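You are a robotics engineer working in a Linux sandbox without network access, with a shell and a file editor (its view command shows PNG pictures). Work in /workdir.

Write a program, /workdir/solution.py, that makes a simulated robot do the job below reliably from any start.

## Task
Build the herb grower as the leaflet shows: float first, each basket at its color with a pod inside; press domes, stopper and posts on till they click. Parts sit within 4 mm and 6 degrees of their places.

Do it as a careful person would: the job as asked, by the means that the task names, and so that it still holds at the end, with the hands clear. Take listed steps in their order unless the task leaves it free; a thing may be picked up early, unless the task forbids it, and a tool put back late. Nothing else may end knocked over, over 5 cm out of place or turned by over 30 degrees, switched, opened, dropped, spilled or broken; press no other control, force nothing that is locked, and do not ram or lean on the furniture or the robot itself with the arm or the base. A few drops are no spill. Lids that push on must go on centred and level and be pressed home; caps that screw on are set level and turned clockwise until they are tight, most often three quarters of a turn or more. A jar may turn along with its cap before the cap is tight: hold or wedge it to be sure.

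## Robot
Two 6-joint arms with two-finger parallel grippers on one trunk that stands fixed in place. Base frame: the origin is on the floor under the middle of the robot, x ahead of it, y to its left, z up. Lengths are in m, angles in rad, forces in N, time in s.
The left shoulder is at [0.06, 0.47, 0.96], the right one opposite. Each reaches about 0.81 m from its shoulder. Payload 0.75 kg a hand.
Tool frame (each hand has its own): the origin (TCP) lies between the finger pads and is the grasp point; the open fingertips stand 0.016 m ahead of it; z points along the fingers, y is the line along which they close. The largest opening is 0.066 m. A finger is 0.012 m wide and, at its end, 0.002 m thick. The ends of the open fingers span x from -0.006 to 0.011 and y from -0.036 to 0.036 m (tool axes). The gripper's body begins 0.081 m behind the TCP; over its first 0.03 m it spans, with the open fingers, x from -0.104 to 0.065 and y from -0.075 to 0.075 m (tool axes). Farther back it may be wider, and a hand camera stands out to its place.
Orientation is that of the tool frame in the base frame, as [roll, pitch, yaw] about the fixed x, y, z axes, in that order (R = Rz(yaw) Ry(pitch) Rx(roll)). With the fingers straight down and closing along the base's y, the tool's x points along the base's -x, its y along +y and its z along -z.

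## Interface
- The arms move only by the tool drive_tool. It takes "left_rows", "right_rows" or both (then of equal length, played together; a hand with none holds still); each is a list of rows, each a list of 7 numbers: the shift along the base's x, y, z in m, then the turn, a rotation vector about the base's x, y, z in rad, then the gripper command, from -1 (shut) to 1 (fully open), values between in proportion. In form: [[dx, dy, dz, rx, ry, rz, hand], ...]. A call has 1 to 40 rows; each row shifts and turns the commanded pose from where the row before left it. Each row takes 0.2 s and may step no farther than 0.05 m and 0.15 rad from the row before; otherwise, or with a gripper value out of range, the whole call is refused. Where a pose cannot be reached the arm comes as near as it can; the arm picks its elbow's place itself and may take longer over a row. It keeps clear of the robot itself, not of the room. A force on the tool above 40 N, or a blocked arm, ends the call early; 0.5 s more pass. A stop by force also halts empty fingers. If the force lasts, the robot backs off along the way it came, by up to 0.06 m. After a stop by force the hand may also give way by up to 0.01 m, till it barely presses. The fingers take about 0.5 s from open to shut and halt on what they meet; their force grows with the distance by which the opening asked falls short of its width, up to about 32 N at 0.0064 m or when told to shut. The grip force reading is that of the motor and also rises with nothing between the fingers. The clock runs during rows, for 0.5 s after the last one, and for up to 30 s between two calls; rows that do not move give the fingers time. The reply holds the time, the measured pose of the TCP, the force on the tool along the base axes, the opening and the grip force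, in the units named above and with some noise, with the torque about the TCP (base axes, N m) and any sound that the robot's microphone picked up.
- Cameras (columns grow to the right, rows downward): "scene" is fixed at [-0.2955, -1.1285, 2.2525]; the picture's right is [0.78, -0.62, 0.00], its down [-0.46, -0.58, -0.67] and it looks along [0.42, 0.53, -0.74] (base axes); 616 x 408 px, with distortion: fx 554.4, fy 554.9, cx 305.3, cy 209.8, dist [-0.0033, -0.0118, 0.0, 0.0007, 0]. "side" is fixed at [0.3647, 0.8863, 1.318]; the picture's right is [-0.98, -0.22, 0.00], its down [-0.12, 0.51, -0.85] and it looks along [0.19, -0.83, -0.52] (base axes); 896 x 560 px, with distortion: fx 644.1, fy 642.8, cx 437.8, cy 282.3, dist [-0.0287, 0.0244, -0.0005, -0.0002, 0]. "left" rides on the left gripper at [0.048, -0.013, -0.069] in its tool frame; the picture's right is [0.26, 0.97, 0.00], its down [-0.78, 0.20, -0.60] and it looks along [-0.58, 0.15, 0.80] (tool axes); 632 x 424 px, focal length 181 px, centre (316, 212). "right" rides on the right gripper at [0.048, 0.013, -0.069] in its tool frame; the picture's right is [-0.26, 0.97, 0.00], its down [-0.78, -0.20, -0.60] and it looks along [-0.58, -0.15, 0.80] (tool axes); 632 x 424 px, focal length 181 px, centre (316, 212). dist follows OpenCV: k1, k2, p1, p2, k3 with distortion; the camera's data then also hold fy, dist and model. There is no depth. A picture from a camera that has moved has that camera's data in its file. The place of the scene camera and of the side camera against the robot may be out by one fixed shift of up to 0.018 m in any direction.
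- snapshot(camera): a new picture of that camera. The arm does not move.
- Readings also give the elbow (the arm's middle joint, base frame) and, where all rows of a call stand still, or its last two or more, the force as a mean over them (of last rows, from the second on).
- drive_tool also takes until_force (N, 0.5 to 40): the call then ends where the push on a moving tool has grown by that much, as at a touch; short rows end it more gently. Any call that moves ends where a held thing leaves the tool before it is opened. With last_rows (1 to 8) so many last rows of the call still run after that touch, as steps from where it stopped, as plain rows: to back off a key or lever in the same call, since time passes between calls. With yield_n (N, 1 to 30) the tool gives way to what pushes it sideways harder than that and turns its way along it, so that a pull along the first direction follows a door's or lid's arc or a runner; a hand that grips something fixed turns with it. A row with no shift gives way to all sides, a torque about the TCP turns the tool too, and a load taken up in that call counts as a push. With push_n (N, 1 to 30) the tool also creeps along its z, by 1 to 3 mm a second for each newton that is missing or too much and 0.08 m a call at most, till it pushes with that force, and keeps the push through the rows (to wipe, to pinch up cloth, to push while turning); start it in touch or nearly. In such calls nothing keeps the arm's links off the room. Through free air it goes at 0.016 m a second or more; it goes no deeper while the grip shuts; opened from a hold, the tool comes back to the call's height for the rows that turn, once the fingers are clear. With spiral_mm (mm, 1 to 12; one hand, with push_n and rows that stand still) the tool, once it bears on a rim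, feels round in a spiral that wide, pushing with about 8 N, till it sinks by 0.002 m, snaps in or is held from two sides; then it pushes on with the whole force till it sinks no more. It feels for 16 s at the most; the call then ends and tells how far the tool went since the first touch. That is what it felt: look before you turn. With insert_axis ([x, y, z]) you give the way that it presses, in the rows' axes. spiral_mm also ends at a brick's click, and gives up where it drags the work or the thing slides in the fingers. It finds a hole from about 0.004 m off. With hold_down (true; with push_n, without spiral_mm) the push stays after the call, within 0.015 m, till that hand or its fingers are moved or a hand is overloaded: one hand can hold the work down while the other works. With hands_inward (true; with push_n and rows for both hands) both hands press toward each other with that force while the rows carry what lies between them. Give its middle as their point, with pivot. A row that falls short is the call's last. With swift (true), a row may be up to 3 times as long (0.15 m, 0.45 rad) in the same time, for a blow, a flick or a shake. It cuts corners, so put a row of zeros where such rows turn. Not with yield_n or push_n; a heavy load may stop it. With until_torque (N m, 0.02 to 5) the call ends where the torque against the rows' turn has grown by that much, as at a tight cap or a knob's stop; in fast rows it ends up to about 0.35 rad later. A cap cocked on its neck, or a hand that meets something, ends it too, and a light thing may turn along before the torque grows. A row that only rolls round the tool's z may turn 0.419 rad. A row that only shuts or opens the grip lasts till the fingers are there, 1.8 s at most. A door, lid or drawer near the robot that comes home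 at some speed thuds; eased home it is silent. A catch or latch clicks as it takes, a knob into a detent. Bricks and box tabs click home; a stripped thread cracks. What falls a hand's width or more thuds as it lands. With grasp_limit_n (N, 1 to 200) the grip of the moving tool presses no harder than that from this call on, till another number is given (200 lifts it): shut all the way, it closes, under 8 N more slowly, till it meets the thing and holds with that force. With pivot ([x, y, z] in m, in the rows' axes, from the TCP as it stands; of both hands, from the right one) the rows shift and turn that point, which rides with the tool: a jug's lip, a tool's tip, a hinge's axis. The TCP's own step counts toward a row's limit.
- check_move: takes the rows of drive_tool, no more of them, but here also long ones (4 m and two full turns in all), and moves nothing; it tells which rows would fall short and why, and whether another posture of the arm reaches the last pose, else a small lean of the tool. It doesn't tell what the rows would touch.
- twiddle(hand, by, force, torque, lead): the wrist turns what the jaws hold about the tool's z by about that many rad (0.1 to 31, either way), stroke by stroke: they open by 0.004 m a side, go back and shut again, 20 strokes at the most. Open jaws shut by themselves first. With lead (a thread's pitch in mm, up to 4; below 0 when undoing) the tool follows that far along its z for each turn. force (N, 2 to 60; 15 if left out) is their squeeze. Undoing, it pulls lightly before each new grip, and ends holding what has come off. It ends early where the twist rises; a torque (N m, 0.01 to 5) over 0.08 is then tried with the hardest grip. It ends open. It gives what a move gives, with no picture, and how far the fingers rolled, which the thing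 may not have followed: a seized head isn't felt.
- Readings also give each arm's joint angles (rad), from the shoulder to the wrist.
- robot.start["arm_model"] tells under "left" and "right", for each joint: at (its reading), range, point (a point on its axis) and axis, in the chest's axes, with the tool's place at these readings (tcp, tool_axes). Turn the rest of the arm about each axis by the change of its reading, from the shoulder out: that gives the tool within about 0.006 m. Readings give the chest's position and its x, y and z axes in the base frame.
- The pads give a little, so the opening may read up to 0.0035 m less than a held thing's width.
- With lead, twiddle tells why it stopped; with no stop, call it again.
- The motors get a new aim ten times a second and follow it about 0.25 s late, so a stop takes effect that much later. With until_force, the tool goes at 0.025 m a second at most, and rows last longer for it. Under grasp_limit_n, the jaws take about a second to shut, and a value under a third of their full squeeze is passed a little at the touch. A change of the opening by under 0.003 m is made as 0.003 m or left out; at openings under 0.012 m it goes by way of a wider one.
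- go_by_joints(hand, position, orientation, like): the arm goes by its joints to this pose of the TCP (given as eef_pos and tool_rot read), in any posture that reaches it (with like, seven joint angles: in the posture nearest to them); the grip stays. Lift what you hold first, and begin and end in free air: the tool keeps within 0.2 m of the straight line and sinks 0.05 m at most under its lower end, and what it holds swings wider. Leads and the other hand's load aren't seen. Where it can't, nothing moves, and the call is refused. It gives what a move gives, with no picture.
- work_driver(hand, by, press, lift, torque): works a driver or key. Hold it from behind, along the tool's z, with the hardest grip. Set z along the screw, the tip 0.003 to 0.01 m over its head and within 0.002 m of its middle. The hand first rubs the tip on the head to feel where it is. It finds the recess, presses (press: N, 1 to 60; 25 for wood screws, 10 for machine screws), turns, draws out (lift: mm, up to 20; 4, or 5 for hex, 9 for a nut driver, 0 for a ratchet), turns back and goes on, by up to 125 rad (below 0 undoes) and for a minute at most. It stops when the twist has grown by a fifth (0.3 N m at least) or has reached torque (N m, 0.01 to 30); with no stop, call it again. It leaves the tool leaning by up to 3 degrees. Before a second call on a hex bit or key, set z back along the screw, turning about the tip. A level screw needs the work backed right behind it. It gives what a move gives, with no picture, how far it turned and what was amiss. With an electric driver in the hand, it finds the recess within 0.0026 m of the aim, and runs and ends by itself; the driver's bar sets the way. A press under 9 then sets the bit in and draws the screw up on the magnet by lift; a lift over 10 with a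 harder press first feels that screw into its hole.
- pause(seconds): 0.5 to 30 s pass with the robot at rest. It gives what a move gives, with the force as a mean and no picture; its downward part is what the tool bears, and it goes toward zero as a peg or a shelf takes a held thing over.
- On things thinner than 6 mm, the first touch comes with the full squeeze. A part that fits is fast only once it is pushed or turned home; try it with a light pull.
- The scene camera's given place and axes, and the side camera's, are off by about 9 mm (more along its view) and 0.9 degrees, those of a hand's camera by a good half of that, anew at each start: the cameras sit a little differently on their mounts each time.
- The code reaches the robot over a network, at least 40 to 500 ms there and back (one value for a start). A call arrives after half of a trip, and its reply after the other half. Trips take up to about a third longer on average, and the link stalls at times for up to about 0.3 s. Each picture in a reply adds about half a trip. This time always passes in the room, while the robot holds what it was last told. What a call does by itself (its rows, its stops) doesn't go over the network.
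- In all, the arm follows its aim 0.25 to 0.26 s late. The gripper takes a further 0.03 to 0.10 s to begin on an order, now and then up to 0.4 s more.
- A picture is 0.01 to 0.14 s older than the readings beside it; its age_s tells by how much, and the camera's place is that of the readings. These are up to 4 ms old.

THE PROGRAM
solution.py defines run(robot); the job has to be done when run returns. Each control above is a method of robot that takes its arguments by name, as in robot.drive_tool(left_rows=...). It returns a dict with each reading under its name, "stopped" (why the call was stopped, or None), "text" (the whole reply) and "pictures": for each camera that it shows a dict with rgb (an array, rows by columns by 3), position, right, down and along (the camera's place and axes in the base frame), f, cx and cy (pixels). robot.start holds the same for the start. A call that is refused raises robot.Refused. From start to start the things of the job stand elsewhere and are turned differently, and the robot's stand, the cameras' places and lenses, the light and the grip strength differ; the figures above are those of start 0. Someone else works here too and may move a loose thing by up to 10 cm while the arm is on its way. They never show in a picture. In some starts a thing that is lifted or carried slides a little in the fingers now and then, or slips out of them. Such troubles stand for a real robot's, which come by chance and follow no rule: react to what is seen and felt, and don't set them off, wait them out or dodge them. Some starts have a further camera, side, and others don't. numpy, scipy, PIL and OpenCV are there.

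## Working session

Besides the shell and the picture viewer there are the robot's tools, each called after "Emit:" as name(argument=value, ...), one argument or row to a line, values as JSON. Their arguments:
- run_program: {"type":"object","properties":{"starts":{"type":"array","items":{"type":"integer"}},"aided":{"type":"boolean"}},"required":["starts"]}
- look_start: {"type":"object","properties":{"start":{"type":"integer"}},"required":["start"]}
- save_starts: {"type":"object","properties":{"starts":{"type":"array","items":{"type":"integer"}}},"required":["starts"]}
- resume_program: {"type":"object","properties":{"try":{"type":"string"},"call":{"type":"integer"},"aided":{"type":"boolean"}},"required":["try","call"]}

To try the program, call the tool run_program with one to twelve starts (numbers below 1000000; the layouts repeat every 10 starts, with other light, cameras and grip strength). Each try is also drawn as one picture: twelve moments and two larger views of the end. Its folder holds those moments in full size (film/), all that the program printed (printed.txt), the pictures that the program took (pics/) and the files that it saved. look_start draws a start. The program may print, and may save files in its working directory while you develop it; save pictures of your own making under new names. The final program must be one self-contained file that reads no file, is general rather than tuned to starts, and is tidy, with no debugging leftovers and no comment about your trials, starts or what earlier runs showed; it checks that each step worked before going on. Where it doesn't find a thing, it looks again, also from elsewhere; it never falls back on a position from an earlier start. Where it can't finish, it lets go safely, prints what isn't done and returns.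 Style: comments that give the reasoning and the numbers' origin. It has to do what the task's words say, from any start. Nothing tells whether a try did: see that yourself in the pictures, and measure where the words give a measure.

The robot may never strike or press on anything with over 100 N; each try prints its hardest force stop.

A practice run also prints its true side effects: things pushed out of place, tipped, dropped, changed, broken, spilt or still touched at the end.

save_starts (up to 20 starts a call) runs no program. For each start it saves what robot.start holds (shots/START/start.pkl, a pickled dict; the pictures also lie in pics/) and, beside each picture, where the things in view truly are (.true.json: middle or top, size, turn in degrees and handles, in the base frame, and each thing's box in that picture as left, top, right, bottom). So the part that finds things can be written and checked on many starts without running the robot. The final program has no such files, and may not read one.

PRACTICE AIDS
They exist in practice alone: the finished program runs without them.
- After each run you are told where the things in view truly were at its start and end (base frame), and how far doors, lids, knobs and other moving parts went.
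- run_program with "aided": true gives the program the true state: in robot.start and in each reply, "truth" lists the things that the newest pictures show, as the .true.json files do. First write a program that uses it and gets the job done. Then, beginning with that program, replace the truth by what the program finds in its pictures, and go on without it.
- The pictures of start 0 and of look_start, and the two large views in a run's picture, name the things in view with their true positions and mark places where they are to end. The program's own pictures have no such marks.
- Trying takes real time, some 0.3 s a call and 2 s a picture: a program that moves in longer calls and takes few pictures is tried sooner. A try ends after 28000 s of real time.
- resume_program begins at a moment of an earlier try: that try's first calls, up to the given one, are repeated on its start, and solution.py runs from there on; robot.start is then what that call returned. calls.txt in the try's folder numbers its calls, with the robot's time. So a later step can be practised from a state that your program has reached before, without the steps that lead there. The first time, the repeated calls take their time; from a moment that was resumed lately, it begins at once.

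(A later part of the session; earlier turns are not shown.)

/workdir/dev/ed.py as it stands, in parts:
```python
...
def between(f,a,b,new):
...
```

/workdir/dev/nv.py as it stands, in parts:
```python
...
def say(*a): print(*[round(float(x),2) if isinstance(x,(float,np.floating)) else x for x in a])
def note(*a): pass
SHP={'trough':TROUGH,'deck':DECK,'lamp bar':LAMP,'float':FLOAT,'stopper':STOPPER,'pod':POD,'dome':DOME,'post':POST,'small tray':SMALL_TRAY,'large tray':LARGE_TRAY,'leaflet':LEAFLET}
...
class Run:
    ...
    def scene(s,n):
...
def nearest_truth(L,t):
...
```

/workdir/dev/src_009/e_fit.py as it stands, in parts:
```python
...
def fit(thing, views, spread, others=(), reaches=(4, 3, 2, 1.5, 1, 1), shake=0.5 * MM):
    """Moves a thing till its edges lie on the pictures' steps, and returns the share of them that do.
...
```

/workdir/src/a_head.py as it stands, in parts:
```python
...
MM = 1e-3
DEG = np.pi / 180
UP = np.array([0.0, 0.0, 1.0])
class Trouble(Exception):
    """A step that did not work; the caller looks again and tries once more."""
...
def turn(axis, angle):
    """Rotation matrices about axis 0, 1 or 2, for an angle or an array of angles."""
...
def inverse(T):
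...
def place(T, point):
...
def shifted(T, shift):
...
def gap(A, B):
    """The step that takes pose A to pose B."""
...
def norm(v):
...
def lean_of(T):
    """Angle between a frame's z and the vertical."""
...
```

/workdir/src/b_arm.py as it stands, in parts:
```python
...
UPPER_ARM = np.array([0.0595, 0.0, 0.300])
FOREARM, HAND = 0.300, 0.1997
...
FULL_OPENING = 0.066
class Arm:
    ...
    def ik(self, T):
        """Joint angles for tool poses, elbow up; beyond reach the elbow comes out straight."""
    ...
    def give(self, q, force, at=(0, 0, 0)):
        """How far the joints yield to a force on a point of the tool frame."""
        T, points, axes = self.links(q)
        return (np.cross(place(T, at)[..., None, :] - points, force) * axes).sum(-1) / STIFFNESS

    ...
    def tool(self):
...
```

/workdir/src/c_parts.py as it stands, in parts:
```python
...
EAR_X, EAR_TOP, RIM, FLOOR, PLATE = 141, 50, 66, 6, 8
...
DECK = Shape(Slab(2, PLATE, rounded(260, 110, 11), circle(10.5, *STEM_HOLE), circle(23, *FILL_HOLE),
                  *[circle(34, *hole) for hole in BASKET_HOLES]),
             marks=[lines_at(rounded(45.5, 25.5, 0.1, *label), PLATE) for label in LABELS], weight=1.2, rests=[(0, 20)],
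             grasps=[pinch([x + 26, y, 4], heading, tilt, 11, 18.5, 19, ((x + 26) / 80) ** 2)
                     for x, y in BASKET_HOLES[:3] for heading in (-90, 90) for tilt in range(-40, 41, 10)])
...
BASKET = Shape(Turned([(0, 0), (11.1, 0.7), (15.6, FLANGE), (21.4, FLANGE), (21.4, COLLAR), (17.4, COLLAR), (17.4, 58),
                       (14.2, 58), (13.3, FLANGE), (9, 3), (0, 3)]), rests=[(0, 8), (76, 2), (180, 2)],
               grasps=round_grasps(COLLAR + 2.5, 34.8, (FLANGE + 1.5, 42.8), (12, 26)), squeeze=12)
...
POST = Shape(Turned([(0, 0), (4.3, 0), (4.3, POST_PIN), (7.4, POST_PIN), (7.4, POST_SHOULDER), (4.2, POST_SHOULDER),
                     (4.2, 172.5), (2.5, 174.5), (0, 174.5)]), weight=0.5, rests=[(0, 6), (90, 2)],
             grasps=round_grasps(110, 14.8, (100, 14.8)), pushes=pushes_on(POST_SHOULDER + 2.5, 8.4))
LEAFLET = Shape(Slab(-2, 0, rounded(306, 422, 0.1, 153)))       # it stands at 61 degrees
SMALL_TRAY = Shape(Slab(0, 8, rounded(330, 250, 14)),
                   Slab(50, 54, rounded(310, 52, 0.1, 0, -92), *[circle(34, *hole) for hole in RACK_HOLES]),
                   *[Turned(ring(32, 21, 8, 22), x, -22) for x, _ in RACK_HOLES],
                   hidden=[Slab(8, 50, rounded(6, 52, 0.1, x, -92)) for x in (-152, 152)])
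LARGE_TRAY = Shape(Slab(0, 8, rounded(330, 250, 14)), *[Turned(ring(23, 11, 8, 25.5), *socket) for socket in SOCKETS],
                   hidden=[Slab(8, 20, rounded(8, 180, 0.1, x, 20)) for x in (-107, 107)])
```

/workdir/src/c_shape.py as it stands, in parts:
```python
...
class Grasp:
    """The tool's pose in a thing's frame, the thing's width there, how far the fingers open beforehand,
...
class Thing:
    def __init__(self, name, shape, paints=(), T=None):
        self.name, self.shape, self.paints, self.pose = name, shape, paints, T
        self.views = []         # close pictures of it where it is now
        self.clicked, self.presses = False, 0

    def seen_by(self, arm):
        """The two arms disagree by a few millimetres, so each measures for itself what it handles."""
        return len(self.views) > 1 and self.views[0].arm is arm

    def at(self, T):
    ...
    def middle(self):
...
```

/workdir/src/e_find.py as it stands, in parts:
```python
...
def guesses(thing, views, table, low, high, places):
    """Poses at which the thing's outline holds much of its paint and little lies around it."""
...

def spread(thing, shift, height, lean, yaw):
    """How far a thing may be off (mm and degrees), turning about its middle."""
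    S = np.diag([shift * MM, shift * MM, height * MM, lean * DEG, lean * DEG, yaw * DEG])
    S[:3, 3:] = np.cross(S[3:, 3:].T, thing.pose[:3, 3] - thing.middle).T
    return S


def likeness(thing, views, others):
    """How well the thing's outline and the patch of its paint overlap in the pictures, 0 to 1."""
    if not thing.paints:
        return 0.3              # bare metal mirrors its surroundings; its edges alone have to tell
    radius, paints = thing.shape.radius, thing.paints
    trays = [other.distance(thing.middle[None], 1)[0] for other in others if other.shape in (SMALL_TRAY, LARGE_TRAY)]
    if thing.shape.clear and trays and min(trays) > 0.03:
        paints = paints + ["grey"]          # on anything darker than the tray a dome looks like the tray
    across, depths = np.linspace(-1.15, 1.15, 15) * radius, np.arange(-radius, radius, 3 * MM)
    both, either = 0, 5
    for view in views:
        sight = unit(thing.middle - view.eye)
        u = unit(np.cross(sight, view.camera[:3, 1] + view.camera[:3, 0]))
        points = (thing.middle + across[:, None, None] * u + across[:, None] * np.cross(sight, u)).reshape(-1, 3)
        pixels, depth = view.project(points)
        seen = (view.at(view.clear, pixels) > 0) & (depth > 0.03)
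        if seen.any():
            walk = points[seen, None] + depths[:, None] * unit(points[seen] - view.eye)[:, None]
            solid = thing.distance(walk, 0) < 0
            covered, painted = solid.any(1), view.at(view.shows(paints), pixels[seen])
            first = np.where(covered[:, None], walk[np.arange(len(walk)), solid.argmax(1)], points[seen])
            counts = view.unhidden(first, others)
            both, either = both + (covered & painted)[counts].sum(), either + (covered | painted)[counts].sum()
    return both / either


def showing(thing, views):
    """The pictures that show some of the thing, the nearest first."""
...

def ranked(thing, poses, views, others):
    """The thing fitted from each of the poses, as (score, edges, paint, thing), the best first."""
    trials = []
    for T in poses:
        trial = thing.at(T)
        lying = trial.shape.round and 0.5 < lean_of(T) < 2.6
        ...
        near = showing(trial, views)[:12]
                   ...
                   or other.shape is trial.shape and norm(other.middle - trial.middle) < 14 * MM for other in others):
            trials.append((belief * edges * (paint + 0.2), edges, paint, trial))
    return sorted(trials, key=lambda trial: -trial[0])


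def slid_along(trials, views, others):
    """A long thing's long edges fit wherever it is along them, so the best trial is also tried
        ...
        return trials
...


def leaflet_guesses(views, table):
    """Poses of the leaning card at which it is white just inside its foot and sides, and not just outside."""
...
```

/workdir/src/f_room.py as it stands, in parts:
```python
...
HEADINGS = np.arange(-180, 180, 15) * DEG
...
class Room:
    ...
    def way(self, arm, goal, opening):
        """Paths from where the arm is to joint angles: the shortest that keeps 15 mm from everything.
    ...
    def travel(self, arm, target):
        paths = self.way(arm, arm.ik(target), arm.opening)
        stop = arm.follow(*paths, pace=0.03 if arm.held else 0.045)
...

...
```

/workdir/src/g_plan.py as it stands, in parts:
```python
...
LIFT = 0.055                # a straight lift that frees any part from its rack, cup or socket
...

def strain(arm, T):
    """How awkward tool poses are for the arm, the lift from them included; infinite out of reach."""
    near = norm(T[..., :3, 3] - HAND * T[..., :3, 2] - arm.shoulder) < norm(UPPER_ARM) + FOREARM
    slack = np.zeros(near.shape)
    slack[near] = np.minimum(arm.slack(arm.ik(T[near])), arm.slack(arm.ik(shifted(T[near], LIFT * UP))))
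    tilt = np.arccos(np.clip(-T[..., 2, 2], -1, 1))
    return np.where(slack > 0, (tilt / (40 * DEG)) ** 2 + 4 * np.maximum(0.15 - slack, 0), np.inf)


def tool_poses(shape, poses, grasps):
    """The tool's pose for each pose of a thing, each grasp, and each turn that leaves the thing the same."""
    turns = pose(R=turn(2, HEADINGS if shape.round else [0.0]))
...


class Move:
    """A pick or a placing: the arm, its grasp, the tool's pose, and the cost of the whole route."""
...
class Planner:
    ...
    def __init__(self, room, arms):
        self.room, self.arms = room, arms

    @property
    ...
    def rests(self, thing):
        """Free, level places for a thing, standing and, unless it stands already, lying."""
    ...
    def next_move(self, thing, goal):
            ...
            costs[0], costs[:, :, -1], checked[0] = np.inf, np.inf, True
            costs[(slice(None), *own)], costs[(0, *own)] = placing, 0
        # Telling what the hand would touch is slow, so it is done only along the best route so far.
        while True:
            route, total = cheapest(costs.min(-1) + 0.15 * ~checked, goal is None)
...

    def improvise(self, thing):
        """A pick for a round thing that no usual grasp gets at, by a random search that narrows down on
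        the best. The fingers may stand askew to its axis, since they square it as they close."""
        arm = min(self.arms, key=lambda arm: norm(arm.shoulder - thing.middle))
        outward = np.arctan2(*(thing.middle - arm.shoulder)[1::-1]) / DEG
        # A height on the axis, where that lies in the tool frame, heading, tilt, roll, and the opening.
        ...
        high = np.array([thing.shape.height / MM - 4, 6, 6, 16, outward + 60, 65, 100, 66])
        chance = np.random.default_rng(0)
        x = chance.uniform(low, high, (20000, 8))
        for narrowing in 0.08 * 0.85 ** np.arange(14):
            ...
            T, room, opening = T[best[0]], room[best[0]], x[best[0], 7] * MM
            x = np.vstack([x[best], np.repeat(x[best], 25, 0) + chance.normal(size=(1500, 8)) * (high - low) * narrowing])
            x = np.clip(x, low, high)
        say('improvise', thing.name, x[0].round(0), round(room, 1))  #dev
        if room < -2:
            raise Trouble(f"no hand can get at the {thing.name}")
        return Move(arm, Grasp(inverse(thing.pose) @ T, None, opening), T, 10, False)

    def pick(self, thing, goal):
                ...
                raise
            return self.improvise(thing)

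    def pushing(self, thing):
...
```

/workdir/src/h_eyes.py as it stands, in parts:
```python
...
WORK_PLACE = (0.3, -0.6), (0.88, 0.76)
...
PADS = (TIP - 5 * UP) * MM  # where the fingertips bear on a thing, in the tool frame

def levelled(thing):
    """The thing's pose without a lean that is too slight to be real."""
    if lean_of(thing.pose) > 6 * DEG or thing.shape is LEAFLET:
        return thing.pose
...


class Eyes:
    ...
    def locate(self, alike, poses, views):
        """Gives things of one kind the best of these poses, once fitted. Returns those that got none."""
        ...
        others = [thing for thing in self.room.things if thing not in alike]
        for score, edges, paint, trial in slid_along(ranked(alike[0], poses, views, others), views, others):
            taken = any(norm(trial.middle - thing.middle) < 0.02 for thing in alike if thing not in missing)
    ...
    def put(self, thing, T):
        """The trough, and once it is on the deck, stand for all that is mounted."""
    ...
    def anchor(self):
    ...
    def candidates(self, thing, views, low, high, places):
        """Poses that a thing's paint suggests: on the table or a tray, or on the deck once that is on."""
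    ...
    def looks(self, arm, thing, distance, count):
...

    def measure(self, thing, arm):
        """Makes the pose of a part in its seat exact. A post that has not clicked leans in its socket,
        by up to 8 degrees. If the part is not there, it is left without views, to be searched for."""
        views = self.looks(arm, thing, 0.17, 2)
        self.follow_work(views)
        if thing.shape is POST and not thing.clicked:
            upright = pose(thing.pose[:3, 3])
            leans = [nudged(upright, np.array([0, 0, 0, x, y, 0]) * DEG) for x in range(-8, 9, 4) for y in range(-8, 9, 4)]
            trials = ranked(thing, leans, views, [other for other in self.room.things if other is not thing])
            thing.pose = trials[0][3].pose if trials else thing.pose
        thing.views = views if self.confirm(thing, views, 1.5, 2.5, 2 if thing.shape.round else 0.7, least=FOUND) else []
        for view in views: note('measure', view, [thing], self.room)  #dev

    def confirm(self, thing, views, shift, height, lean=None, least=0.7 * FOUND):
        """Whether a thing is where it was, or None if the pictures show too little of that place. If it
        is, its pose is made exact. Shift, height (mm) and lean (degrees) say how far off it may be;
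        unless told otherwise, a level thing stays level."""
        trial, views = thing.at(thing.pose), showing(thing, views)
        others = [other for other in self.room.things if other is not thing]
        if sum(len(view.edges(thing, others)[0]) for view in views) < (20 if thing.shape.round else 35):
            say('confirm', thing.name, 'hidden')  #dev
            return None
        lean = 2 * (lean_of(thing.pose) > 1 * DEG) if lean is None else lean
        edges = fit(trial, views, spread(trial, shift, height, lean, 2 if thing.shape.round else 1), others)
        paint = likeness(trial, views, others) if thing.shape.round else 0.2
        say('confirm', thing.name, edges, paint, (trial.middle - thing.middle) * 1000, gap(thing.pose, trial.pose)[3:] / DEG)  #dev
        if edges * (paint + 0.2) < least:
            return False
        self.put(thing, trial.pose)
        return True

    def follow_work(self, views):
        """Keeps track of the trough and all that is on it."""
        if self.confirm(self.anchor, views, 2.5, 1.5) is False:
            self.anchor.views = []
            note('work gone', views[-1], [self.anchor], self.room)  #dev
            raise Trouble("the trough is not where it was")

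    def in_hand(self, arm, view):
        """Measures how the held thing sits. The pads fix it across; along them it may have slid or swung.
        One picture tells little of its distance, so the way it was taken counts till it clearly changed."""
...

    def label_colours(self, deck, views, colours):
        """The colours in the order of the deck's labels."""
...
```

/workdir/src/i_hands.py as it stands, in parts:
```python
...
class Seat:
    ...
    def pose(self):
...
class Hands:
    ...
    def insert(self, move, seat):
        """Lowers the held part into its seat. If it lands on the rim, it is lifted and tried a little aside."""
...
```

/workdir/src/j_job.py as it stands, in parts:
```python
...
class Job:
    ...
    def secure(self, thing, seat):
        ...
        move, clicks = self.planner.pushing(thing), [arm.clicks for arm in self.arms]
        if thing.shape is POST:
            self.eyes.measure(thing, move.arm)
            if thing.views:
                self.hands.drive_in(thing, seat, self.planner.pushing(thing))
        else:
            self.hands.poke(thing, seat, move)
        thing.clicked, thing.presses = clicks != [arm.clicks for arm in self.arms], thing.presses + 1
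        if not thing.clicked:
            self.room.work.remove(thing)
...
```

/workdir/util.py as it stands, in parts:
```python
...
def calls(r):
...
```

```bash
cd /workdir; cp -r src dev/src_010
python - <<'E'
import sys; sys.path.insert(0,'dev'); from ed import *
between('e_find','def slid_along','def leaflet_guesses','''def tipped(thing):
    """Poses of a standing thing that leans: a post about its foot, in the play of its socket (8 degrees),
    anything else about its middle, as on a tray's edge or a seat's rim."""
    most, pivot = (8 * DEG, 0 * UP) if thing.shape is POST else (28 * DEG, thing.shape.middle)
    return [pose(place(thing.pose, pivot), turn(2, heading) @ turn(1, lean)) @ pose(-pivot)
            for lean in (most / 2, most) for heading in HEADINGS[::3]]


def second_thoughts(trials, views, others):
    """A fit stays near where it began. So unless nearly all its edges were found, the best trial is
    tried again: a long thing slid along its long edges, which fit anywhere, and a standing one tipped."""
    if not trials or trials[0][1] > 0.8:
        return trials
    best = trials[0][3]
    if best.shape.round:
        poses = tipped(best) if lean_of(best.pose) < 40 * DEG else []
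    else:
        poses = [best.pose @ pose([side * far * MM, 0, 0]) for far in (12, 25, 38, 51) for side in (1, -1)]
    return sorted(trials + ranked(best, poses, views, others, 0.85 if best.shape.round else 1), key=lambda trial: -trial[0])


''')
sub('e_find','def ranked(thing, poses, views, others):','def ranked(thing, poses, views, others, trust=1):')
sub('e_find','trials.append((belief * edges','trials.append((trust * belief * edges')
sub('h_eyes','slid_along(ranked','second_thoughts(ranked')
between('e_find','def spread','def likeness','''def spread(thing, shift, height, lean, yaw):
    """How far a thing may be off (mm and degrees), turning about its middle; a post about its foot."""
    S = np.diag([shift * MM, shift * MM, height * MM, lean * DEG, lean * DEG, yaw * DEG])
    if thing.shape is not POST or lean_of(thing.pose) > 30 * DEG:
        S[:3, 3:] = np.cross(S[3:, 3:].T, thing.pose[:3, 3] - thing.middle).T
    return S


''')
E
cat > /tmp/a.py <<'E'
import sys; sys.path.insert(0,'dev')
from nv import *
rows=[]
for s in (40,41,46,48,49,50,51):
    r=Run(f'010_start{s}'); ns=[n for n in r.N if n['tag'] in('inspect','measure') and n['things'][0][0] in('dome','stopper','pod') ]
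    by={}
    for n in ns: by.setdefault((n['t'],n['tag']),[]).append(n)
    for (t,tag),g in by.items():
        if len(g)!=2: continue
        sc=[r.scene(n) for n in g]; views=[x[0] for x in sc]; th=sc[0][1][0]; O=sc[0][2]
        tr=nearest_truth(r.P[g[-1]['k']]['truth'],th)
        a=ranked(th,[th.pose],views,O)
        if not a or a[0][1]>.8 or lean_of(a[0][3].pose)>.7: continue
        b=ranked(a[0][3],tipped(a[0][3]),views,O)
        if not b: continue
        tt=tr['tilt'] if tr and norm(th.middle-tr['centre'])<.03 else -1
        ratio=b[0][0]/a[0][0]*1.12
        if tt>2 or ratio>1.05 or tt<0: print(s,round(t),tag[:4],th.name,'true',tt,'first %.2f %.2f lean %.0f'%(a[0][1],a[0][2],lean_of(a[0][3].pose)/DEG),'tipped %.2f %.2f lean %.0f'%(b[0][1],b[0][2],lean_of(b[0][3].pose)/DEG),'ratio %.2f'%ratio)
        rows.append(ratio)
print(len(rows))
E
python /tmp/a.py; for f in runs/010_start*/out.txt; do grep -v '^\S* *\[' $f | awk '/ push|confirm deck/{p=1} /above/{ins=1} /short/{ins=0} / lower/&&!ins{h=$4} /heard: snap/&&!ins{printf "%s ",h} /=====/{h="";n=$3}' ; done; echo
```

```text
40 1234 meas pod true 0 first 0.78 0.50 lean 2 tipped 0.82 0.61 lean 15 ratio 1.22
40 1430 insp dome true 0 first 0.67 0.82 lean 3 tipped 0.71 0.86 lean 8 ratio 1.10
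40 1493 insp dome true 0 first 0.55 0.86 lean 11 tipped 0.60 0.89 lean 12 ratio 1.12
40 1619 insp dome true 0 first 0.62 0.86 lean 2 tipped 0.66 0.85 lean 12 ratio 1.06
40 1732 insp dome true 0 first 0.68 0.81 lean 3 tipped 0.72 0.81 lean 7 ratio 1.06
41 991 meas pod true 0 first 0.67 0.36 lean 5 tipped 0.78 0.43 lean 11 ratio 1.32
41 1363 insp dome true 0 first 0.48 0.83 lean 1 tipped 0.51 0.83 lean 25 ratio 1.07
41 1427 insp dome true 0 first 0.52 0.79 lean 8 tipped 0.55 0.82 lean 18 ratio 1.09
41 1556 meas dome true 31 first 0.54 0.26 lean 5 tipped 0.64 0.26 lean 21 ratio 1.18
41 1564 insp dome true 31 first 0.72 0.50 lean 7 tipped 0.81 0.53 lean 30 ratio 1.17
41 1606 insp dome true 31 first 0.71 0.51 lean 11 tipped 0.78 0.51 lean 16 ratio 1.10
41 1653 insp dome true 33 first 0.70 0.41 lean 20 tipped 0.78 0.46 lean 37 ratio 1.21
41 1751 insp dome true 0 first 0.43 0.79 lean 4 tipped 0.50 0.80 lean 21 ratio 1.17
41 1868 insp dome true 0 first 0.45 0.86 lean 3 tipped 0.54 0.87 lean 17 ratio 1.19
46 1413 insp dome true 0 first 0.58 0.74 lean 3 tipped 0.66 0.79 lean 26 ratio 1.18
46 1883 insp stopper true -1 first 0.76 0.85 lean 24 tipped 0.79 0.87 lean 28 ratio 1.07
46 1936 meas stopper true -1 first 0.61 0.83 lean 5 tipped 0.67 0.83 lean 16 ratio 1.10
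46 1952 meas stopper true -1 first 0.70 0.84 lean 3 tipped 0.91 0.84 lean 32 ratio 1.30
46 1970 meas stopper true -1 first 0.66 0.80 lean 3 tipped 0.90 0.84 lean 34 ratio 1.42
48 1387 insp dome true 0 first 0.72 0.54 lean 2 tipped 0.75 0.56 lean 4 ratio 1.08
48 1404 insp dome true 0 first 0.61 0.51 lean 2 tipped 0.65 0.53 lean 20 ratio 1.10
48 1492 insp dome true 0 first 0.73 0.86 lean 0 tipped 0.73 0.91 lean 24 ratio 1.06
48 1559 insp dome true -1 first 0.12 0.00 lean 5 tipped 0.15 0.00 lean 15 ratio 1.23
48 1601 insp dome true 0 first 0.61 0.45 lean 4 tipped 0.66 0.50 lean 22 ratio 1.16
48 1614 insp dome true 0 first 0.59 0.41 lean 2 tipped 0.67 0.50 lean 11 ratio 1.31
48 1628 insp dome true 0 first 0.55 0.49 lean 3 tipped 0.66 0.55 lean 8 ratio 1.29
48 1699 insp dome true 0 first 0.70 0.36 lean 3 tipped 0.74 0.36 lean 6 ratio 1.06
48 1765 insp dome true 0 first 0.68 0.56 lean 1 tipped 0.73 0.56 lean 8 ratio 1.07
48 1831 insp dome true 0 first 0.71 0.50 lean 3 tipped 0.77 0.50 lean 9 ratio 1.08
49 830 meas pod true 0 first 0.57 0.30 lean 4 tipped 0.73 0.33 lean 12 ratio 1.39
49 839 insp pod true 0 first 0.64 0.34 lean 3 tipped 0.73 0.36 lean 11 ratio 1.17
49 1342 meas dome true 21 first 0.64 0.40 lean 4 tipped 0.66 0.45 lean 11 ratio 1.11
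49 1361 meas dome true 21 first 0.70 0.50 lean 10 tipped 0.72 0.55 lean 16 ratio 1.11
49 1378 meas dome true 21 first 0.71 0.52 lean 7 tipped 0.84 0.45 lean 10 ratio 1.09
49 1391 insp dome true 0 first 0.56 0.69 lean 4 tipped 0.62 0.72 lean 10 ratio 1.13
49 1444 insp dome true 0 first 0.69 0.66 lean 3 tipped 0.70 0.70 lean 7 ratio 1.06
49 1505 insp dome true 0 first 0.67 0.87 lean 2 tipped 0.74 0.87 lean 10 ratio 1.10
49 1552 insp dome true 0 first 0.68 0.76 lean 3 tipped 0.70 0.80 lean 8 ratio 1.06
50 1042 insp pod true 0 first 0.72 0.53 lean 2 tipped 0.73 0.57 lean 4 ratio 1.07
50 1563 insp dome true 0 first 0.58 0.66 lean 2 tipped 0.58 0.77 lean 29 ratio 1.14
50 1720 insp dome true 0 first 0.58 0.54 lean 2 tipped 0.64 0.54 lean 8 ratio 1.12
51 1478 insp dome true 0 first 0.62 0.75 lean 1 tipped 0.69 0.75 lean 11 ratio 1.13
51 1611 insp dome true 0 first 0.67 0.77 lean 1 tipped 0.70 0.79 lean 19 ratio 1.07
81
0.77 1.08 2.26 1.36  2.92 -0.28 -0.21 2.21  2.51 0.61 0.2 0.34 0.9 1.1 1.23 1.42 0.7 3.17 2.15 2.56 0.85 3.09 1.7 3.03 0.67 2.62  
```

```bash
cd /workdir; cat > dev/ab.py <<'E'
# at each 'above' of a round part: estimated swing in hand, true tilt and offset to its seat, outcome
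import sys,re,glob; sys.path.insert(0,'/workdir'); import util, numpy as np
kind=sys.argv[2]; R=[]
for d in sorted(glob.glob(f'/workdir/runs/{sys.argv[1]}_start*')):
    L=util.calls(d); T={}; t=0
    for nm,kw,rep in L:
        t=rep.get('time_s',t)
        if rep.get('truth'): T[round(t)]=rep['truth']
    on=False
    for l in open(d+'/out.txt'):
        if '=====' in l: on=kind in (l.split()[-1] if len(l.split())<5 else l.split()[2]); col=l.split()[-2]
        if not on: continue
        m=re.match(r'\d+ in hand .*?(\d+) ([\d.]+) [\d.]+ first.*\[(.*)\] \[(.*)\] w ([\d.]+)',l)
        if m: ih=(int(m[1]),float(m[2]),float(m[4].split()[1]),float(m[5]))
        m=re.match(r'(\d+) above .*tilt ([\d.]+)',l)
        if m:
            tr=T.get(int(m[1]),[]); B=[x for x in tr if col in x['name']]; A=[x for x in tr if kind in x['name']]
            if not(A and B): R.append([d[-2:],m[1],*ih,float(m[2]),-1,-1,0]); continue
            a=min(A,key=lambda a:np.hypot(*np.subtract(a['centre'],B[0]['centre'])[:2])) if kind!='basket' else B[0]
            R.append([d[-2:],m[1],*ih,float(m[2]),a['tilt'],round(1000*np.hypot(*np.subtract(a['centre'],B[0]['centre'])[:2]),1),0])
        m=re.match(r'(\d+) short (\S+)',l)
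        if m and R: R[-1][-1]=round(float(m[2]),1)
print('start t k edges swing w tooltilt | true tilt, offset, short')
for r in R:
    if len(sys.argv)<4 or r[7]>=int(sys.argv[3]) or abs(r[4])>3 or r[-1]>7: print(*r)
a=np.array([r[2:] for r in R],float); print(len(R),'true tilt',np.percentile(a[:,5],[50,90]),'offset',np.percentile(a[:,6],[50,90]))
E
python dev/ab.py 010 dome 4; python dev/ab.py 010 basket 4;python dev/ab.py 010 pod 4
```

```text
start t k edges swing w tooltilt | true tilt, offset, short
40 1568 0 0.55 -1.5 40.3 8.59 1 1.0 10.2
41 1510 0 0.71 4.2 39.6 14.07 4 4.1 10.0
41 1521 0 0.56 4.7 38.9 14.62 16 8.9 0.4
41 1682 0 0.6 -1.7 42.2 11.62 14 3.6 -2.1
41 1940 0 0.73 8.0 40.6 18.21 9 1.4 2.6
46 1466 0 0.7 5.8 40.3 4.49 5 1.0 5.5
48 1437 0 0.69 4.5 40.4 15.41 4 1.0 2.5
48 1653 0 0.71 0.2 40.4 9.89 1 1.0 10.8
49 1196 0 0.65 2.1 40.6 17.54 2 3.6 11.7
49 1205 0 0.61 3.7 40.7 15.9 3 5.0 -2.4
49 1311 0 0.6 5.8 40.7 26.07 6 1.4 0.8
49 1578 0 0.52 -0.2 40.2 19.8 0 1.4 9.9
50 1516 0 0.59 4.3 40.5 6.15 4 1.0 1.9
50 1659 0 0.6 1.8 40.5 8.1 1 3.2 9.8
50 1819 0 0.54 -0.5 40.2 10.14 1 2.0 10.1
50 1959 0 0.57 4.0 40.8 14.11 4 1.4 11.9
50 1968 0 0.53 7.9 40.5 18.04 1 2.8 3.4
51 1439 0 0.8 3.4 40.5 16.61 2 1.0 0.3
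51 1571 0 0.65 4.4 40.5 5.73 5 2.2 -1.4
37 true tilt [2.  5.4] offset [1.  3.6]
start t k edges swing w tooltilt | true tilt, offset, short
41 766 0 0.81 0.8 34.0 19.02 1 0.0 35.7
41 778 0 0.84 0.9 34.0 19.01 1 0.0 40.8
41 788 0 0.79 0.6 34.0 19.27 1 0.0 33.1
41 799 0 0.81 3.2 34.0 16.62 3 0.0 1.2
51 712 0 0.61 3.8 33.0 16.29 8 0.0 11.2
51 727 0 0.6 -0.3 32.6 20.32 7 0.0 6.0
35 true tilt [1. 3.] offset [0. 0.]
start t k edges swing w tooltilt | true tilt, offset, short
28 true tilt [1. 2.] offset [1.  2.2]
```

```bash
cd /workdir; python dev/tr.py 010_start41 755 806 'seed basket' deck 'lower|above|in hand|=====' | sed -e 's/  */ /g' -e 's/first.* w / w /' | cut -c1-110 | head -12; grep -h '=====' runs/010_start41/out.txt | sed -n 3,6p;  python dev/tr.py 010_start51 655 735 'red' deck 'lower|above|in hand|shut|confirm red' | sed -e 's/  */ /g' | cut -c1-150 | head -14
```

```text
756 in hand green basket 0 0.86 0.6  w 34.0 TRUE [-47. -10. -6.] tilt 0 at [432. 95. 801.]
761 in hand green basket 0 0.81 0.54  w 34.0 TRUE [-47. -10. -6.] tilt 0 at [432. 95. 801.]
766 above (0, 0) [ 0. 0.8 48.8 2.7 -2.2 1.6] tilt 19.02 TRUE [-47. -10. -6.] tilt 0 at [432. 95. 801.]
768 lower 37.0 35.1 [-0.3 0.2 35.1 -4.1 3.7 -0.9] [2.7, 6.1, 4.3] TRUE [-47. -10. -6.] tilt 0 at [432. 95. 801
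769 lower 29.0 35.69 [ 0.8 2.8 35.7 9.8 -1.6 -2.8] [7.8, 17.4, 0.4] TRUE [-47. -10. -6.] tilt 0 at [432. 95. 8
772 in hand green basket 0 0.84 0.56  w 34.0 TRUE [-47. -10. -6.] tilt 0 at [432. 95. 801.]
778 above (0, 0) [-0.1 0.4 48.6 -2.8 -0.8 2. ] tilt 19.01 TRUE [-47. -10. -6.] tilt 0 at [432. 95. 801.]
779 lower 37.0 40.82 [ 0.9 0.4 40.8 2.4 -1.1 -3.8] [9.2, 18.3, -1.0] TRUE [-47. -10. -6.] tilt 0 at [432. 95. 
782 in hand green basket 0 0.79 0.65  w 34.0 TRUE [-47. -10. -6.] tilt 0 at [432. 95. 801.]
788 above (1.5, 0) [ 1.4 1.4 52.6 13.8 -5.7 -5.5] tilt 19.27 TRUE [-47. -10. -6.] tilt 0 at [432. 95. 801.]
790 lower 37.0 34.14 [-0.6 -2.2 34.2 -4.3 3.4 -4.8] [-8.8, -17.4, -0.5] TRUE [-47. -10. -6.] tilt 0 at [432. 9
791 lower 29.0 33.06 [ 1. 1.5 33. 11.6 -3.1 -2.8] [-0.7, -0.6, 3.1] TRUE [-47. -10. -6.] tilt 0 at [432. 95. 8
500 ===== purple basket
620 ===== red basket
727 ===== green basket
820 ===== yellow basket
671 confirm red basket 0.5 0.6 [ 1. -2. -0.] [0. 0. 0.3] TRUE [ -51. -169. -38.] tilt 0 at [421. -93. 769.]
680 shut red basket 34.0 34.8 9.8 [ 1.9 -1.2 7.4 -2.9 1.9 0.7] TRUE [ -49. -167. -38.] tilt 1 at [423. -91. 769.]
686 shut red basket 33.0 34.8 9.5 [ 0.6 -0.5 2.2 2.1 -1.8 2.8] TRUE [ -47. -168. -37.] tilt 5 at [425. -92. 770.]
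689 in hand red basket 0 0.51 0.54 first 0.51 0.54 [0.9 0.6 0.1] [1.2 0.3 0.5] w 33.0 TRUE [ -46. -169. 22.] tilt 4 at [426. -93. 829.]
706 in hand red basket 0 0.61 0.45 first 0.61 0.45 [1.5 0.2 1. ] [1.2 3.8 0.3] w 33.0 TRUE [22. 23. 55.] tilt 5 at [494. 99. 862.]
712 above (0, 0) [ 0.5 -0. 50. 0.3 -3.5 -3.7] tilt 16.29 TRUE [58. 4. 37.] tilt 8 at [530. 80. 844.]
714 lower 37.0 37.23 [-1.7 -0.2 37.2 1.8 -3.5 2.4] [0.8, -0.1, 4.7] TRUE [55. 4. 24.] tilt 8 at [527. 80. 831.]
715 lower 29.0 30.16 [-0.9 0.5 30.2 0.2 1. -2. ] [-14.6, 10.7, 0.7] TRUE [56. 4. 17.] tilt 8 at [528. 80. 824.]
717 lower 21.0 22.56 [-0.9 1. 22.6 -0.4 1.4 0.6] [1.9, -1.1, 4.8] TRUE [56. 5. 10.] tilt 8 at [528. 81. 817.]
718 lower 13.0 14.04 [-0.3 1.7 14. 1. -0.7 -1.7] [1.3, -0.1, 4.3] TRUE [56. 8. 1.] tilt 13 at [528. 84. 808.]
720 lower 5.0 11.16 [ 0.2 2.3 11.2 -1. -2.4 -2.1] [-7.6, 7.0, 8.9] TRUE [56. 8. -1.] tilt 12 at [528. 84. 806.]
724 in hand red basket 0 0.6 0.54 first 0.6 0.54 [ 2.3 -0.5 2.1] [ 0.2 -0.3 0. ] w 32.6 TRUE [36. 40. 50.] tilt 11 at [508. 116. 857.]
727 above (0, 0) [-0.2 -0.1 49.6 -0.4 2.2 0.9] tilt 20.32 TRUE [56. 4. 38.] tilt 7 at [528. 80. 845.]
729 lower 37.0 38.16 [-1.8 -0.9 38.2 0.4 2.5 3. ] [2.0, -1.0, 4.1] TRUE [55. 3. 27.] tilt 7 at [527. 79. 834.]
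```

```bash
cd /workdir; python - <<'E'
import sys; sys.path.insert(0,'dev'); from ed import *
# ---- finding
between('e_find','def second_thoughts','def leaflet_guesses','''def on_edge(thing, others):
    """Whether a small thing stands partly on a tray and partly beside it."""
    trays = [other for other in others if other.shape in (SMALL_TRAY, LARGE_TRAY)]
    return any(abs(tray.shape.solids[0].section(x, y)) < thing.shape.box[1, 0] and z < thing.shape.middle[2] + 0.02
               for tray in trays for x, y, z in [place(inverse(tray.pose), thing.middle)])


def second_thoughts(thing, trials, views, others):
    """A fit stays near where it began. So unless nearly all its edges were found, the best trial is
    tried again: a long thing slid along its long edges, which fit anywhere, and a standing one tipped,
    if there is a reason why it might lean."""
    if not trials or trials[0][1] > 0.8:
        return trials
    best, poses = trials[0][3], []
    if not best.shape.round:
        poses = [best.pose @ pose([side * far * MM, 0, 0]) for far in (12, 25, 38, 51) for side in (1, -1)]
    elif lean_of(best.pose) < 40 * DEG and best.shape is not POST and (thing.askew or on_edge(best, others)):
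        poses = tipped(best)
    return sorted(trials + ranked(best, poses, views, others), key=lambda trial: -trial[0])


''')
sub('e_find','def ranked(thing, poses, views, others, trust=1):','def ranked(thing, poses, views, others):')
sub('e_find','trials.append((trust * belief * edges','trials.append((belief * edges')
sub('h_eyes','second_thoughts(ranked','second_thoughts(alike[0], ranked')
sub('h_eyes','''    if lean_of(thing.pose) > 6 * DEG or thing.shape is LEAFLET:''','''    if lean_of(thing.pose) > min(6 * DEG, 6 * MM / max(thing.shape.height, 1 * MM)) or thing.shape is LEAFLET:''')
sub('c_shape','''        self.clicked, self.presses = False, 0
''','''        self.clicked, self.presses = False, 0
        self.askew = False      # it may sit otherwise than believed, so it has to be set down and taken anew
        self.rested = False     # it has been set down on a level place
        self.doubts = 0         # how often a close look found it less clearly than usual
''')
sub('h_eyes','''        if not thing.paints:
            return []
        if thing.shape is DECK and thing in room.work:
            return guesses(thing, views, room.table + RIM * MM - DECK.rests[0][1], low, high, places)
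        poses = guesses(thing, views, room.table, low, high, places)
''','''        if thing.shape is POST:
            return tipped(thing.at(pose(thing.pose[:3, 3]))) if lean_of(thing.pose) < 30 * DEG else []
        mounted = thing.shape is DECK and thing in room.work
        poses = guesses(thing, views, room.table + mounted * (RIM * MM - DECK.rests[0][1]), low, high, places)
        if not thing.shape.round and thing.pose is not None:
            # A close look may not show which end is which, but no push turns a thing right round.
            return [T @ pose(R=turn(2, np.pi * (T[:3, 0] @ thing.pose[:3, 0] < 0))) for T in poses]
''')
between('h_eyes','    def measure(self','    def label_colours','''    def measure(self, thing, arm):
        """Makes the pose of a part in its seat exact. If it is not there, it is left without views,
        to be searched for."""
        views = self.looks(arm, thing, 0.17, 2)
        self.follow_work(views)
        if thing.shape is POST and not thing.clicked:
            self.locate([thing], self.candidates(thing, views, *WORK_PLACE, 1), views)
        there = self.confirm(thing, views, 0.8 if thing.shape is POST else 1.5, 2.5, 1.5) or 0
        thing.views = views if there > usual(thing) or thing.clicked else []
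        for view in views: note('measure', view, [thing], self.room)  #dev

    def confirm(self, thing, views, shift, height, lean=None):
        """How well a thing shows where it was, as the share of its edges: 0 if it is not there, None if
        the pictures show too little of that place. If it is there, its pose is made exact. Shift, height
        (mm) and lean (degrees) say how far off it may be; unless told otherwise, a level thing stays level."""
        trial, views = thing.at(thing.pose), showing(thing, views)
        others = [other for other in self.room.things if other is not thing]
        if sum(len(view.edges(thing, others)[0]) for view in views) < (20 if thing.shape.round else 35):
            say('confirm', thing.name, 'hidden')  #dev
            return None
        lean = 2 * (lean_of(thing.pose) > 1 * DEG or thing.shape is POST) if lean is None else lean
        edges = fit(trial, views, spread(trial, shift, height, lean, 2 if thing.shape.round else 1), others)
        paint = likeness(trial, views, others) if thing.shape.round and not thing.shape.clear else 1
        say('confirm', thing.name, edges, paint, (trial.middle - thing.middle) * 1000, gap(thing.pose, trial.pose)[3:] / DEG)  #dev
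        if edges < usual(thing) - 0.12 or paint < 0.15:
            return 0
        self.put(thing, trial.pose)
        return edges

    def follow_work(self, views):
        """Keeps track of the trough and all that is on it. Past a long part so little of it shows
        that the fit could slide along the line of sight, so its height is then taken as known."""
        hidden = views[0].arm.held and not views[0].arm.held.shape.round
        if self.confirm(self.anchor, views, *((1.2, 0.3) if hidden else (2.5, 1.5))) == 0:
            self.anchor.views = []
            note('work gone', views[-1], [self.anchor], self.room)  #dev
            raise Trouble("the trough is not where it was")

    def in_hand(self, arm, view):
        """Measures how the held thing sits, and returns the share of its edges that fit. The pads fix
        it across; along them it may have slid or swung. One picture tells little of its distance or of
        a short thing's swing, so the way it was taken counts till it has clearly changed."""
        thing, R, pads = arm.held, view.tool[:3, :3], place(view.tool, PADS)
        others, results = [other for other in self.room.things if other is not thing], []
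        down = -UP - R[:, 1] * (R[:, 1] @ -UP)
        step = min(10 * MM / thing.shape.radius, 11 * DEG)
        swings = [k * step for k in sorted(range(-6, 7), key=abs) if abs(k) * step < 40 * DEG]
        slips = [(slide, turn(1, swing)) for slide in (0, 5 * MM, 10 * MM) for swing in swings]
        if thing.shape is DECK:                 # the pads have only its 8 mm edge, so it also tips endwise
            slips = [(0, turn(1, swing) @ turn(0, tip)) for swing in swings[:7] for tip in swings[:5]]
        loose = 1 if arm.took.grasp.width else 2.5
        swing = 2 * loose * min(1, thing.shape.radius / 0.05) ** 3
        for slide, slip in slips:
            trial = thing.at(shifted(view.tool @ pose(PADS, slip) @ pose(-PADS) @ arm.first_hold, slide * down))
            S = np.zeros((6, 7))
            S[:3, :3] = loose * R * [1 * MM, 0.5 * MM, 1 * MM]
            S[3:, 3:6] = R * np.array([loose, 3.5 if results else swing, loose]) * DEG
            S[:3, 3:6], S[:3, 6] = np.cross(S[3:, 3:6].T, trial.pose[:3, 3] - pads).T, down * (2.5 if results else 1) * MM
            edges, paint = fit(trial, [view], S, others, shake=0.15 * MM), likeness(trial, [view], others)
            # By chance a wrong pose finds up to 0.15 more of its edges than a fair one; a real slip shows far more.
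            margin = (0.18 if thing.shape.round else 0.06) * bool(results)
            results.append((edges + 0.2 * paint * (not thing.shape.clear) - margin, edges, paint, trial))
            if len(results) == 1 and edges > 0.82:
                break
        _, edges, paint, trial = best = max(results, key=lambda result: result[0])
        hold = inverse(view.tool) @ trial.pose
        say('in hand', thing.name, [r[3] for r in results].index(trial), edges, paint, 'first', results[0][1], results[0][2], (place(hold @ inverse(arm.first_hold), PADS) - PADS) * 1000, gap(arm.first_hold, hold)[3:] / DEG, 'w', arm.opening * 1000)  #dev
        if edges > (0.4 if best is results[0] else 0.6):
            arm.hold, thing.pose = hold, arm.tool @ hold
            if best is not results[0]:
                arm.first_hold = hold
        return edges

''')
sub('h_eyes','''def levelled(thing):''','''def usual(thing):
    """The least share of its edges that a thing usually shows in a close picture; a dome's are faint."""
    return 0.5 if thing.shape.clear else 0.62


def levelled(thing):''')
# ---- arm, room, planner
sub('b_arm','np.cross(place(T, at)[..., None, :] - points, force) * axes','np.cross(place(T, at)[..., None, :] - points, force[..., None, :]) * axes')
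sub('f_room','''        paths = self.way(arm, arm.ik(target), arm.opening)''','''        # Empty fingers take the opening last asked for as they set out.
        paths = self.way(arm, arm.ik(target), arm.opening if arm.held else (arm.grip + 1) / 2 * FULL_OPENING)''')
between('g_plan','def strain','def tool_poses','''def strain(arm, T):
    """How awkward tool poses are for the arm, the lift from them included; infinite out of reach.
    With the elbow bent by less than 1 rad, the hand's height begins to scatter from call to call."""
    near = norm(T[..., :3, 3] - HAND * T[..., :3, 2] - arm.shoulder) < norm(UPPER_ARM) + FOREARM
    slack, elbow, q = np.zeros(near.shape), np.zeros(near.shape), arm.ik(T[near])
    slack[near], elbow[near] = np.minimum(arm.slack(q), arm.slack(arm.ik(shifted(T[near], LIFT * UP)))), q[:, 2]
    tilt = np.arccos(np.clip(-T[..., 2, 2], -1, 1))
    return np.where(slack > 0, (tilt / (40 * DEG)) ** 2 + 4 * np.maximum(0.15 - slack, 0) + 0.7 * np.maximum(1 - elbow, 0), np.inf)


''')
sub('g_plan','''            costs[(slice(None), *own)], costs[(0, *own)] = placing, 0
''','''            costs[(slice(None), *own)], costs[(0, *own)] = placing, 0
            costs[(1, *own)] += np.inf if thing.askew else 0
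''')
sub('g_plan','''    def improvise(self, thing):''','''    def improvise(self, thing, arm):''')
sub('g_plan','''        arm = min(self.arms, key=lambda arm: norm(arm.shoulder - thing.middle))
        outward''','''        outward''')
sub('g_plan','''        if room < -2:
            raise Trouble(f"no hand can get at the {thing.name}")
        return Move(arm, Grasp(inverse(thing.pose) @ T, None, opening), T, 10, False)''','''        return Move(arm, Grasp(inverse(thing.pose) @ T, None, opening), T, 10, False) if room > -2 else None''')
sub('g_plan','''            return self.improvise(thing)
''','''        for arm in sorted(self.arms, key=lambda arm: norm(arm.shoulder - thing.middle)):
            move = self.improvise(thing, arm)
            if move:
                return move
        raise Trouble(f"no hand can get at the {thing.name}")
''')
sub('g_plan','''        chance = np.random.default_rng(0)
        x = chance.uniform''','''        x = self.chance.uniform''')
sub('g_plan','+ chance.normal(','+ self.chance.normal(')
sub('g_plan','''        self.room, self.arms = room, arms
''','''        self.room, self.arms, self.chance = room, arms, np.random.default_rng(0)
''')
E
grep -n 'give(' src/*.py | cut -c1-150; python - <<'E'
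import sys; sys.path.insert(0,'/workdir/dev')
from nv import *
for n,s in SHP.items(): print(n,round(s.radius*1000),round(s.height*1000),round(2*min(1,s.radius/.05)**3,2),end='; ')
print(BASKET.radius)
E
```

```text
src/b_arm.py:91:    def give(self, q, force, at=(0, 0, 0)):
src/b_arm.py:105:        load = self.give(q, -self.held.shape.weight * UP) if self.held else 0
src/b_arm.py:242:        return self.follow(self.line(target), pace=1 * MM, free=False, push=self.give(self.q, -force * UP, at))
trough 167 66 2; deck 141 8 2; lamp bar 156 14 2; float 46 84 1.57; stopper 24 22 0.21; pod 29 47 0.4; dome 33 33 0.58; post 88 175 2; small tray 209 54 2; large tray 207 26 2; leaflet 261 0 2; 0.04191562954316683
```

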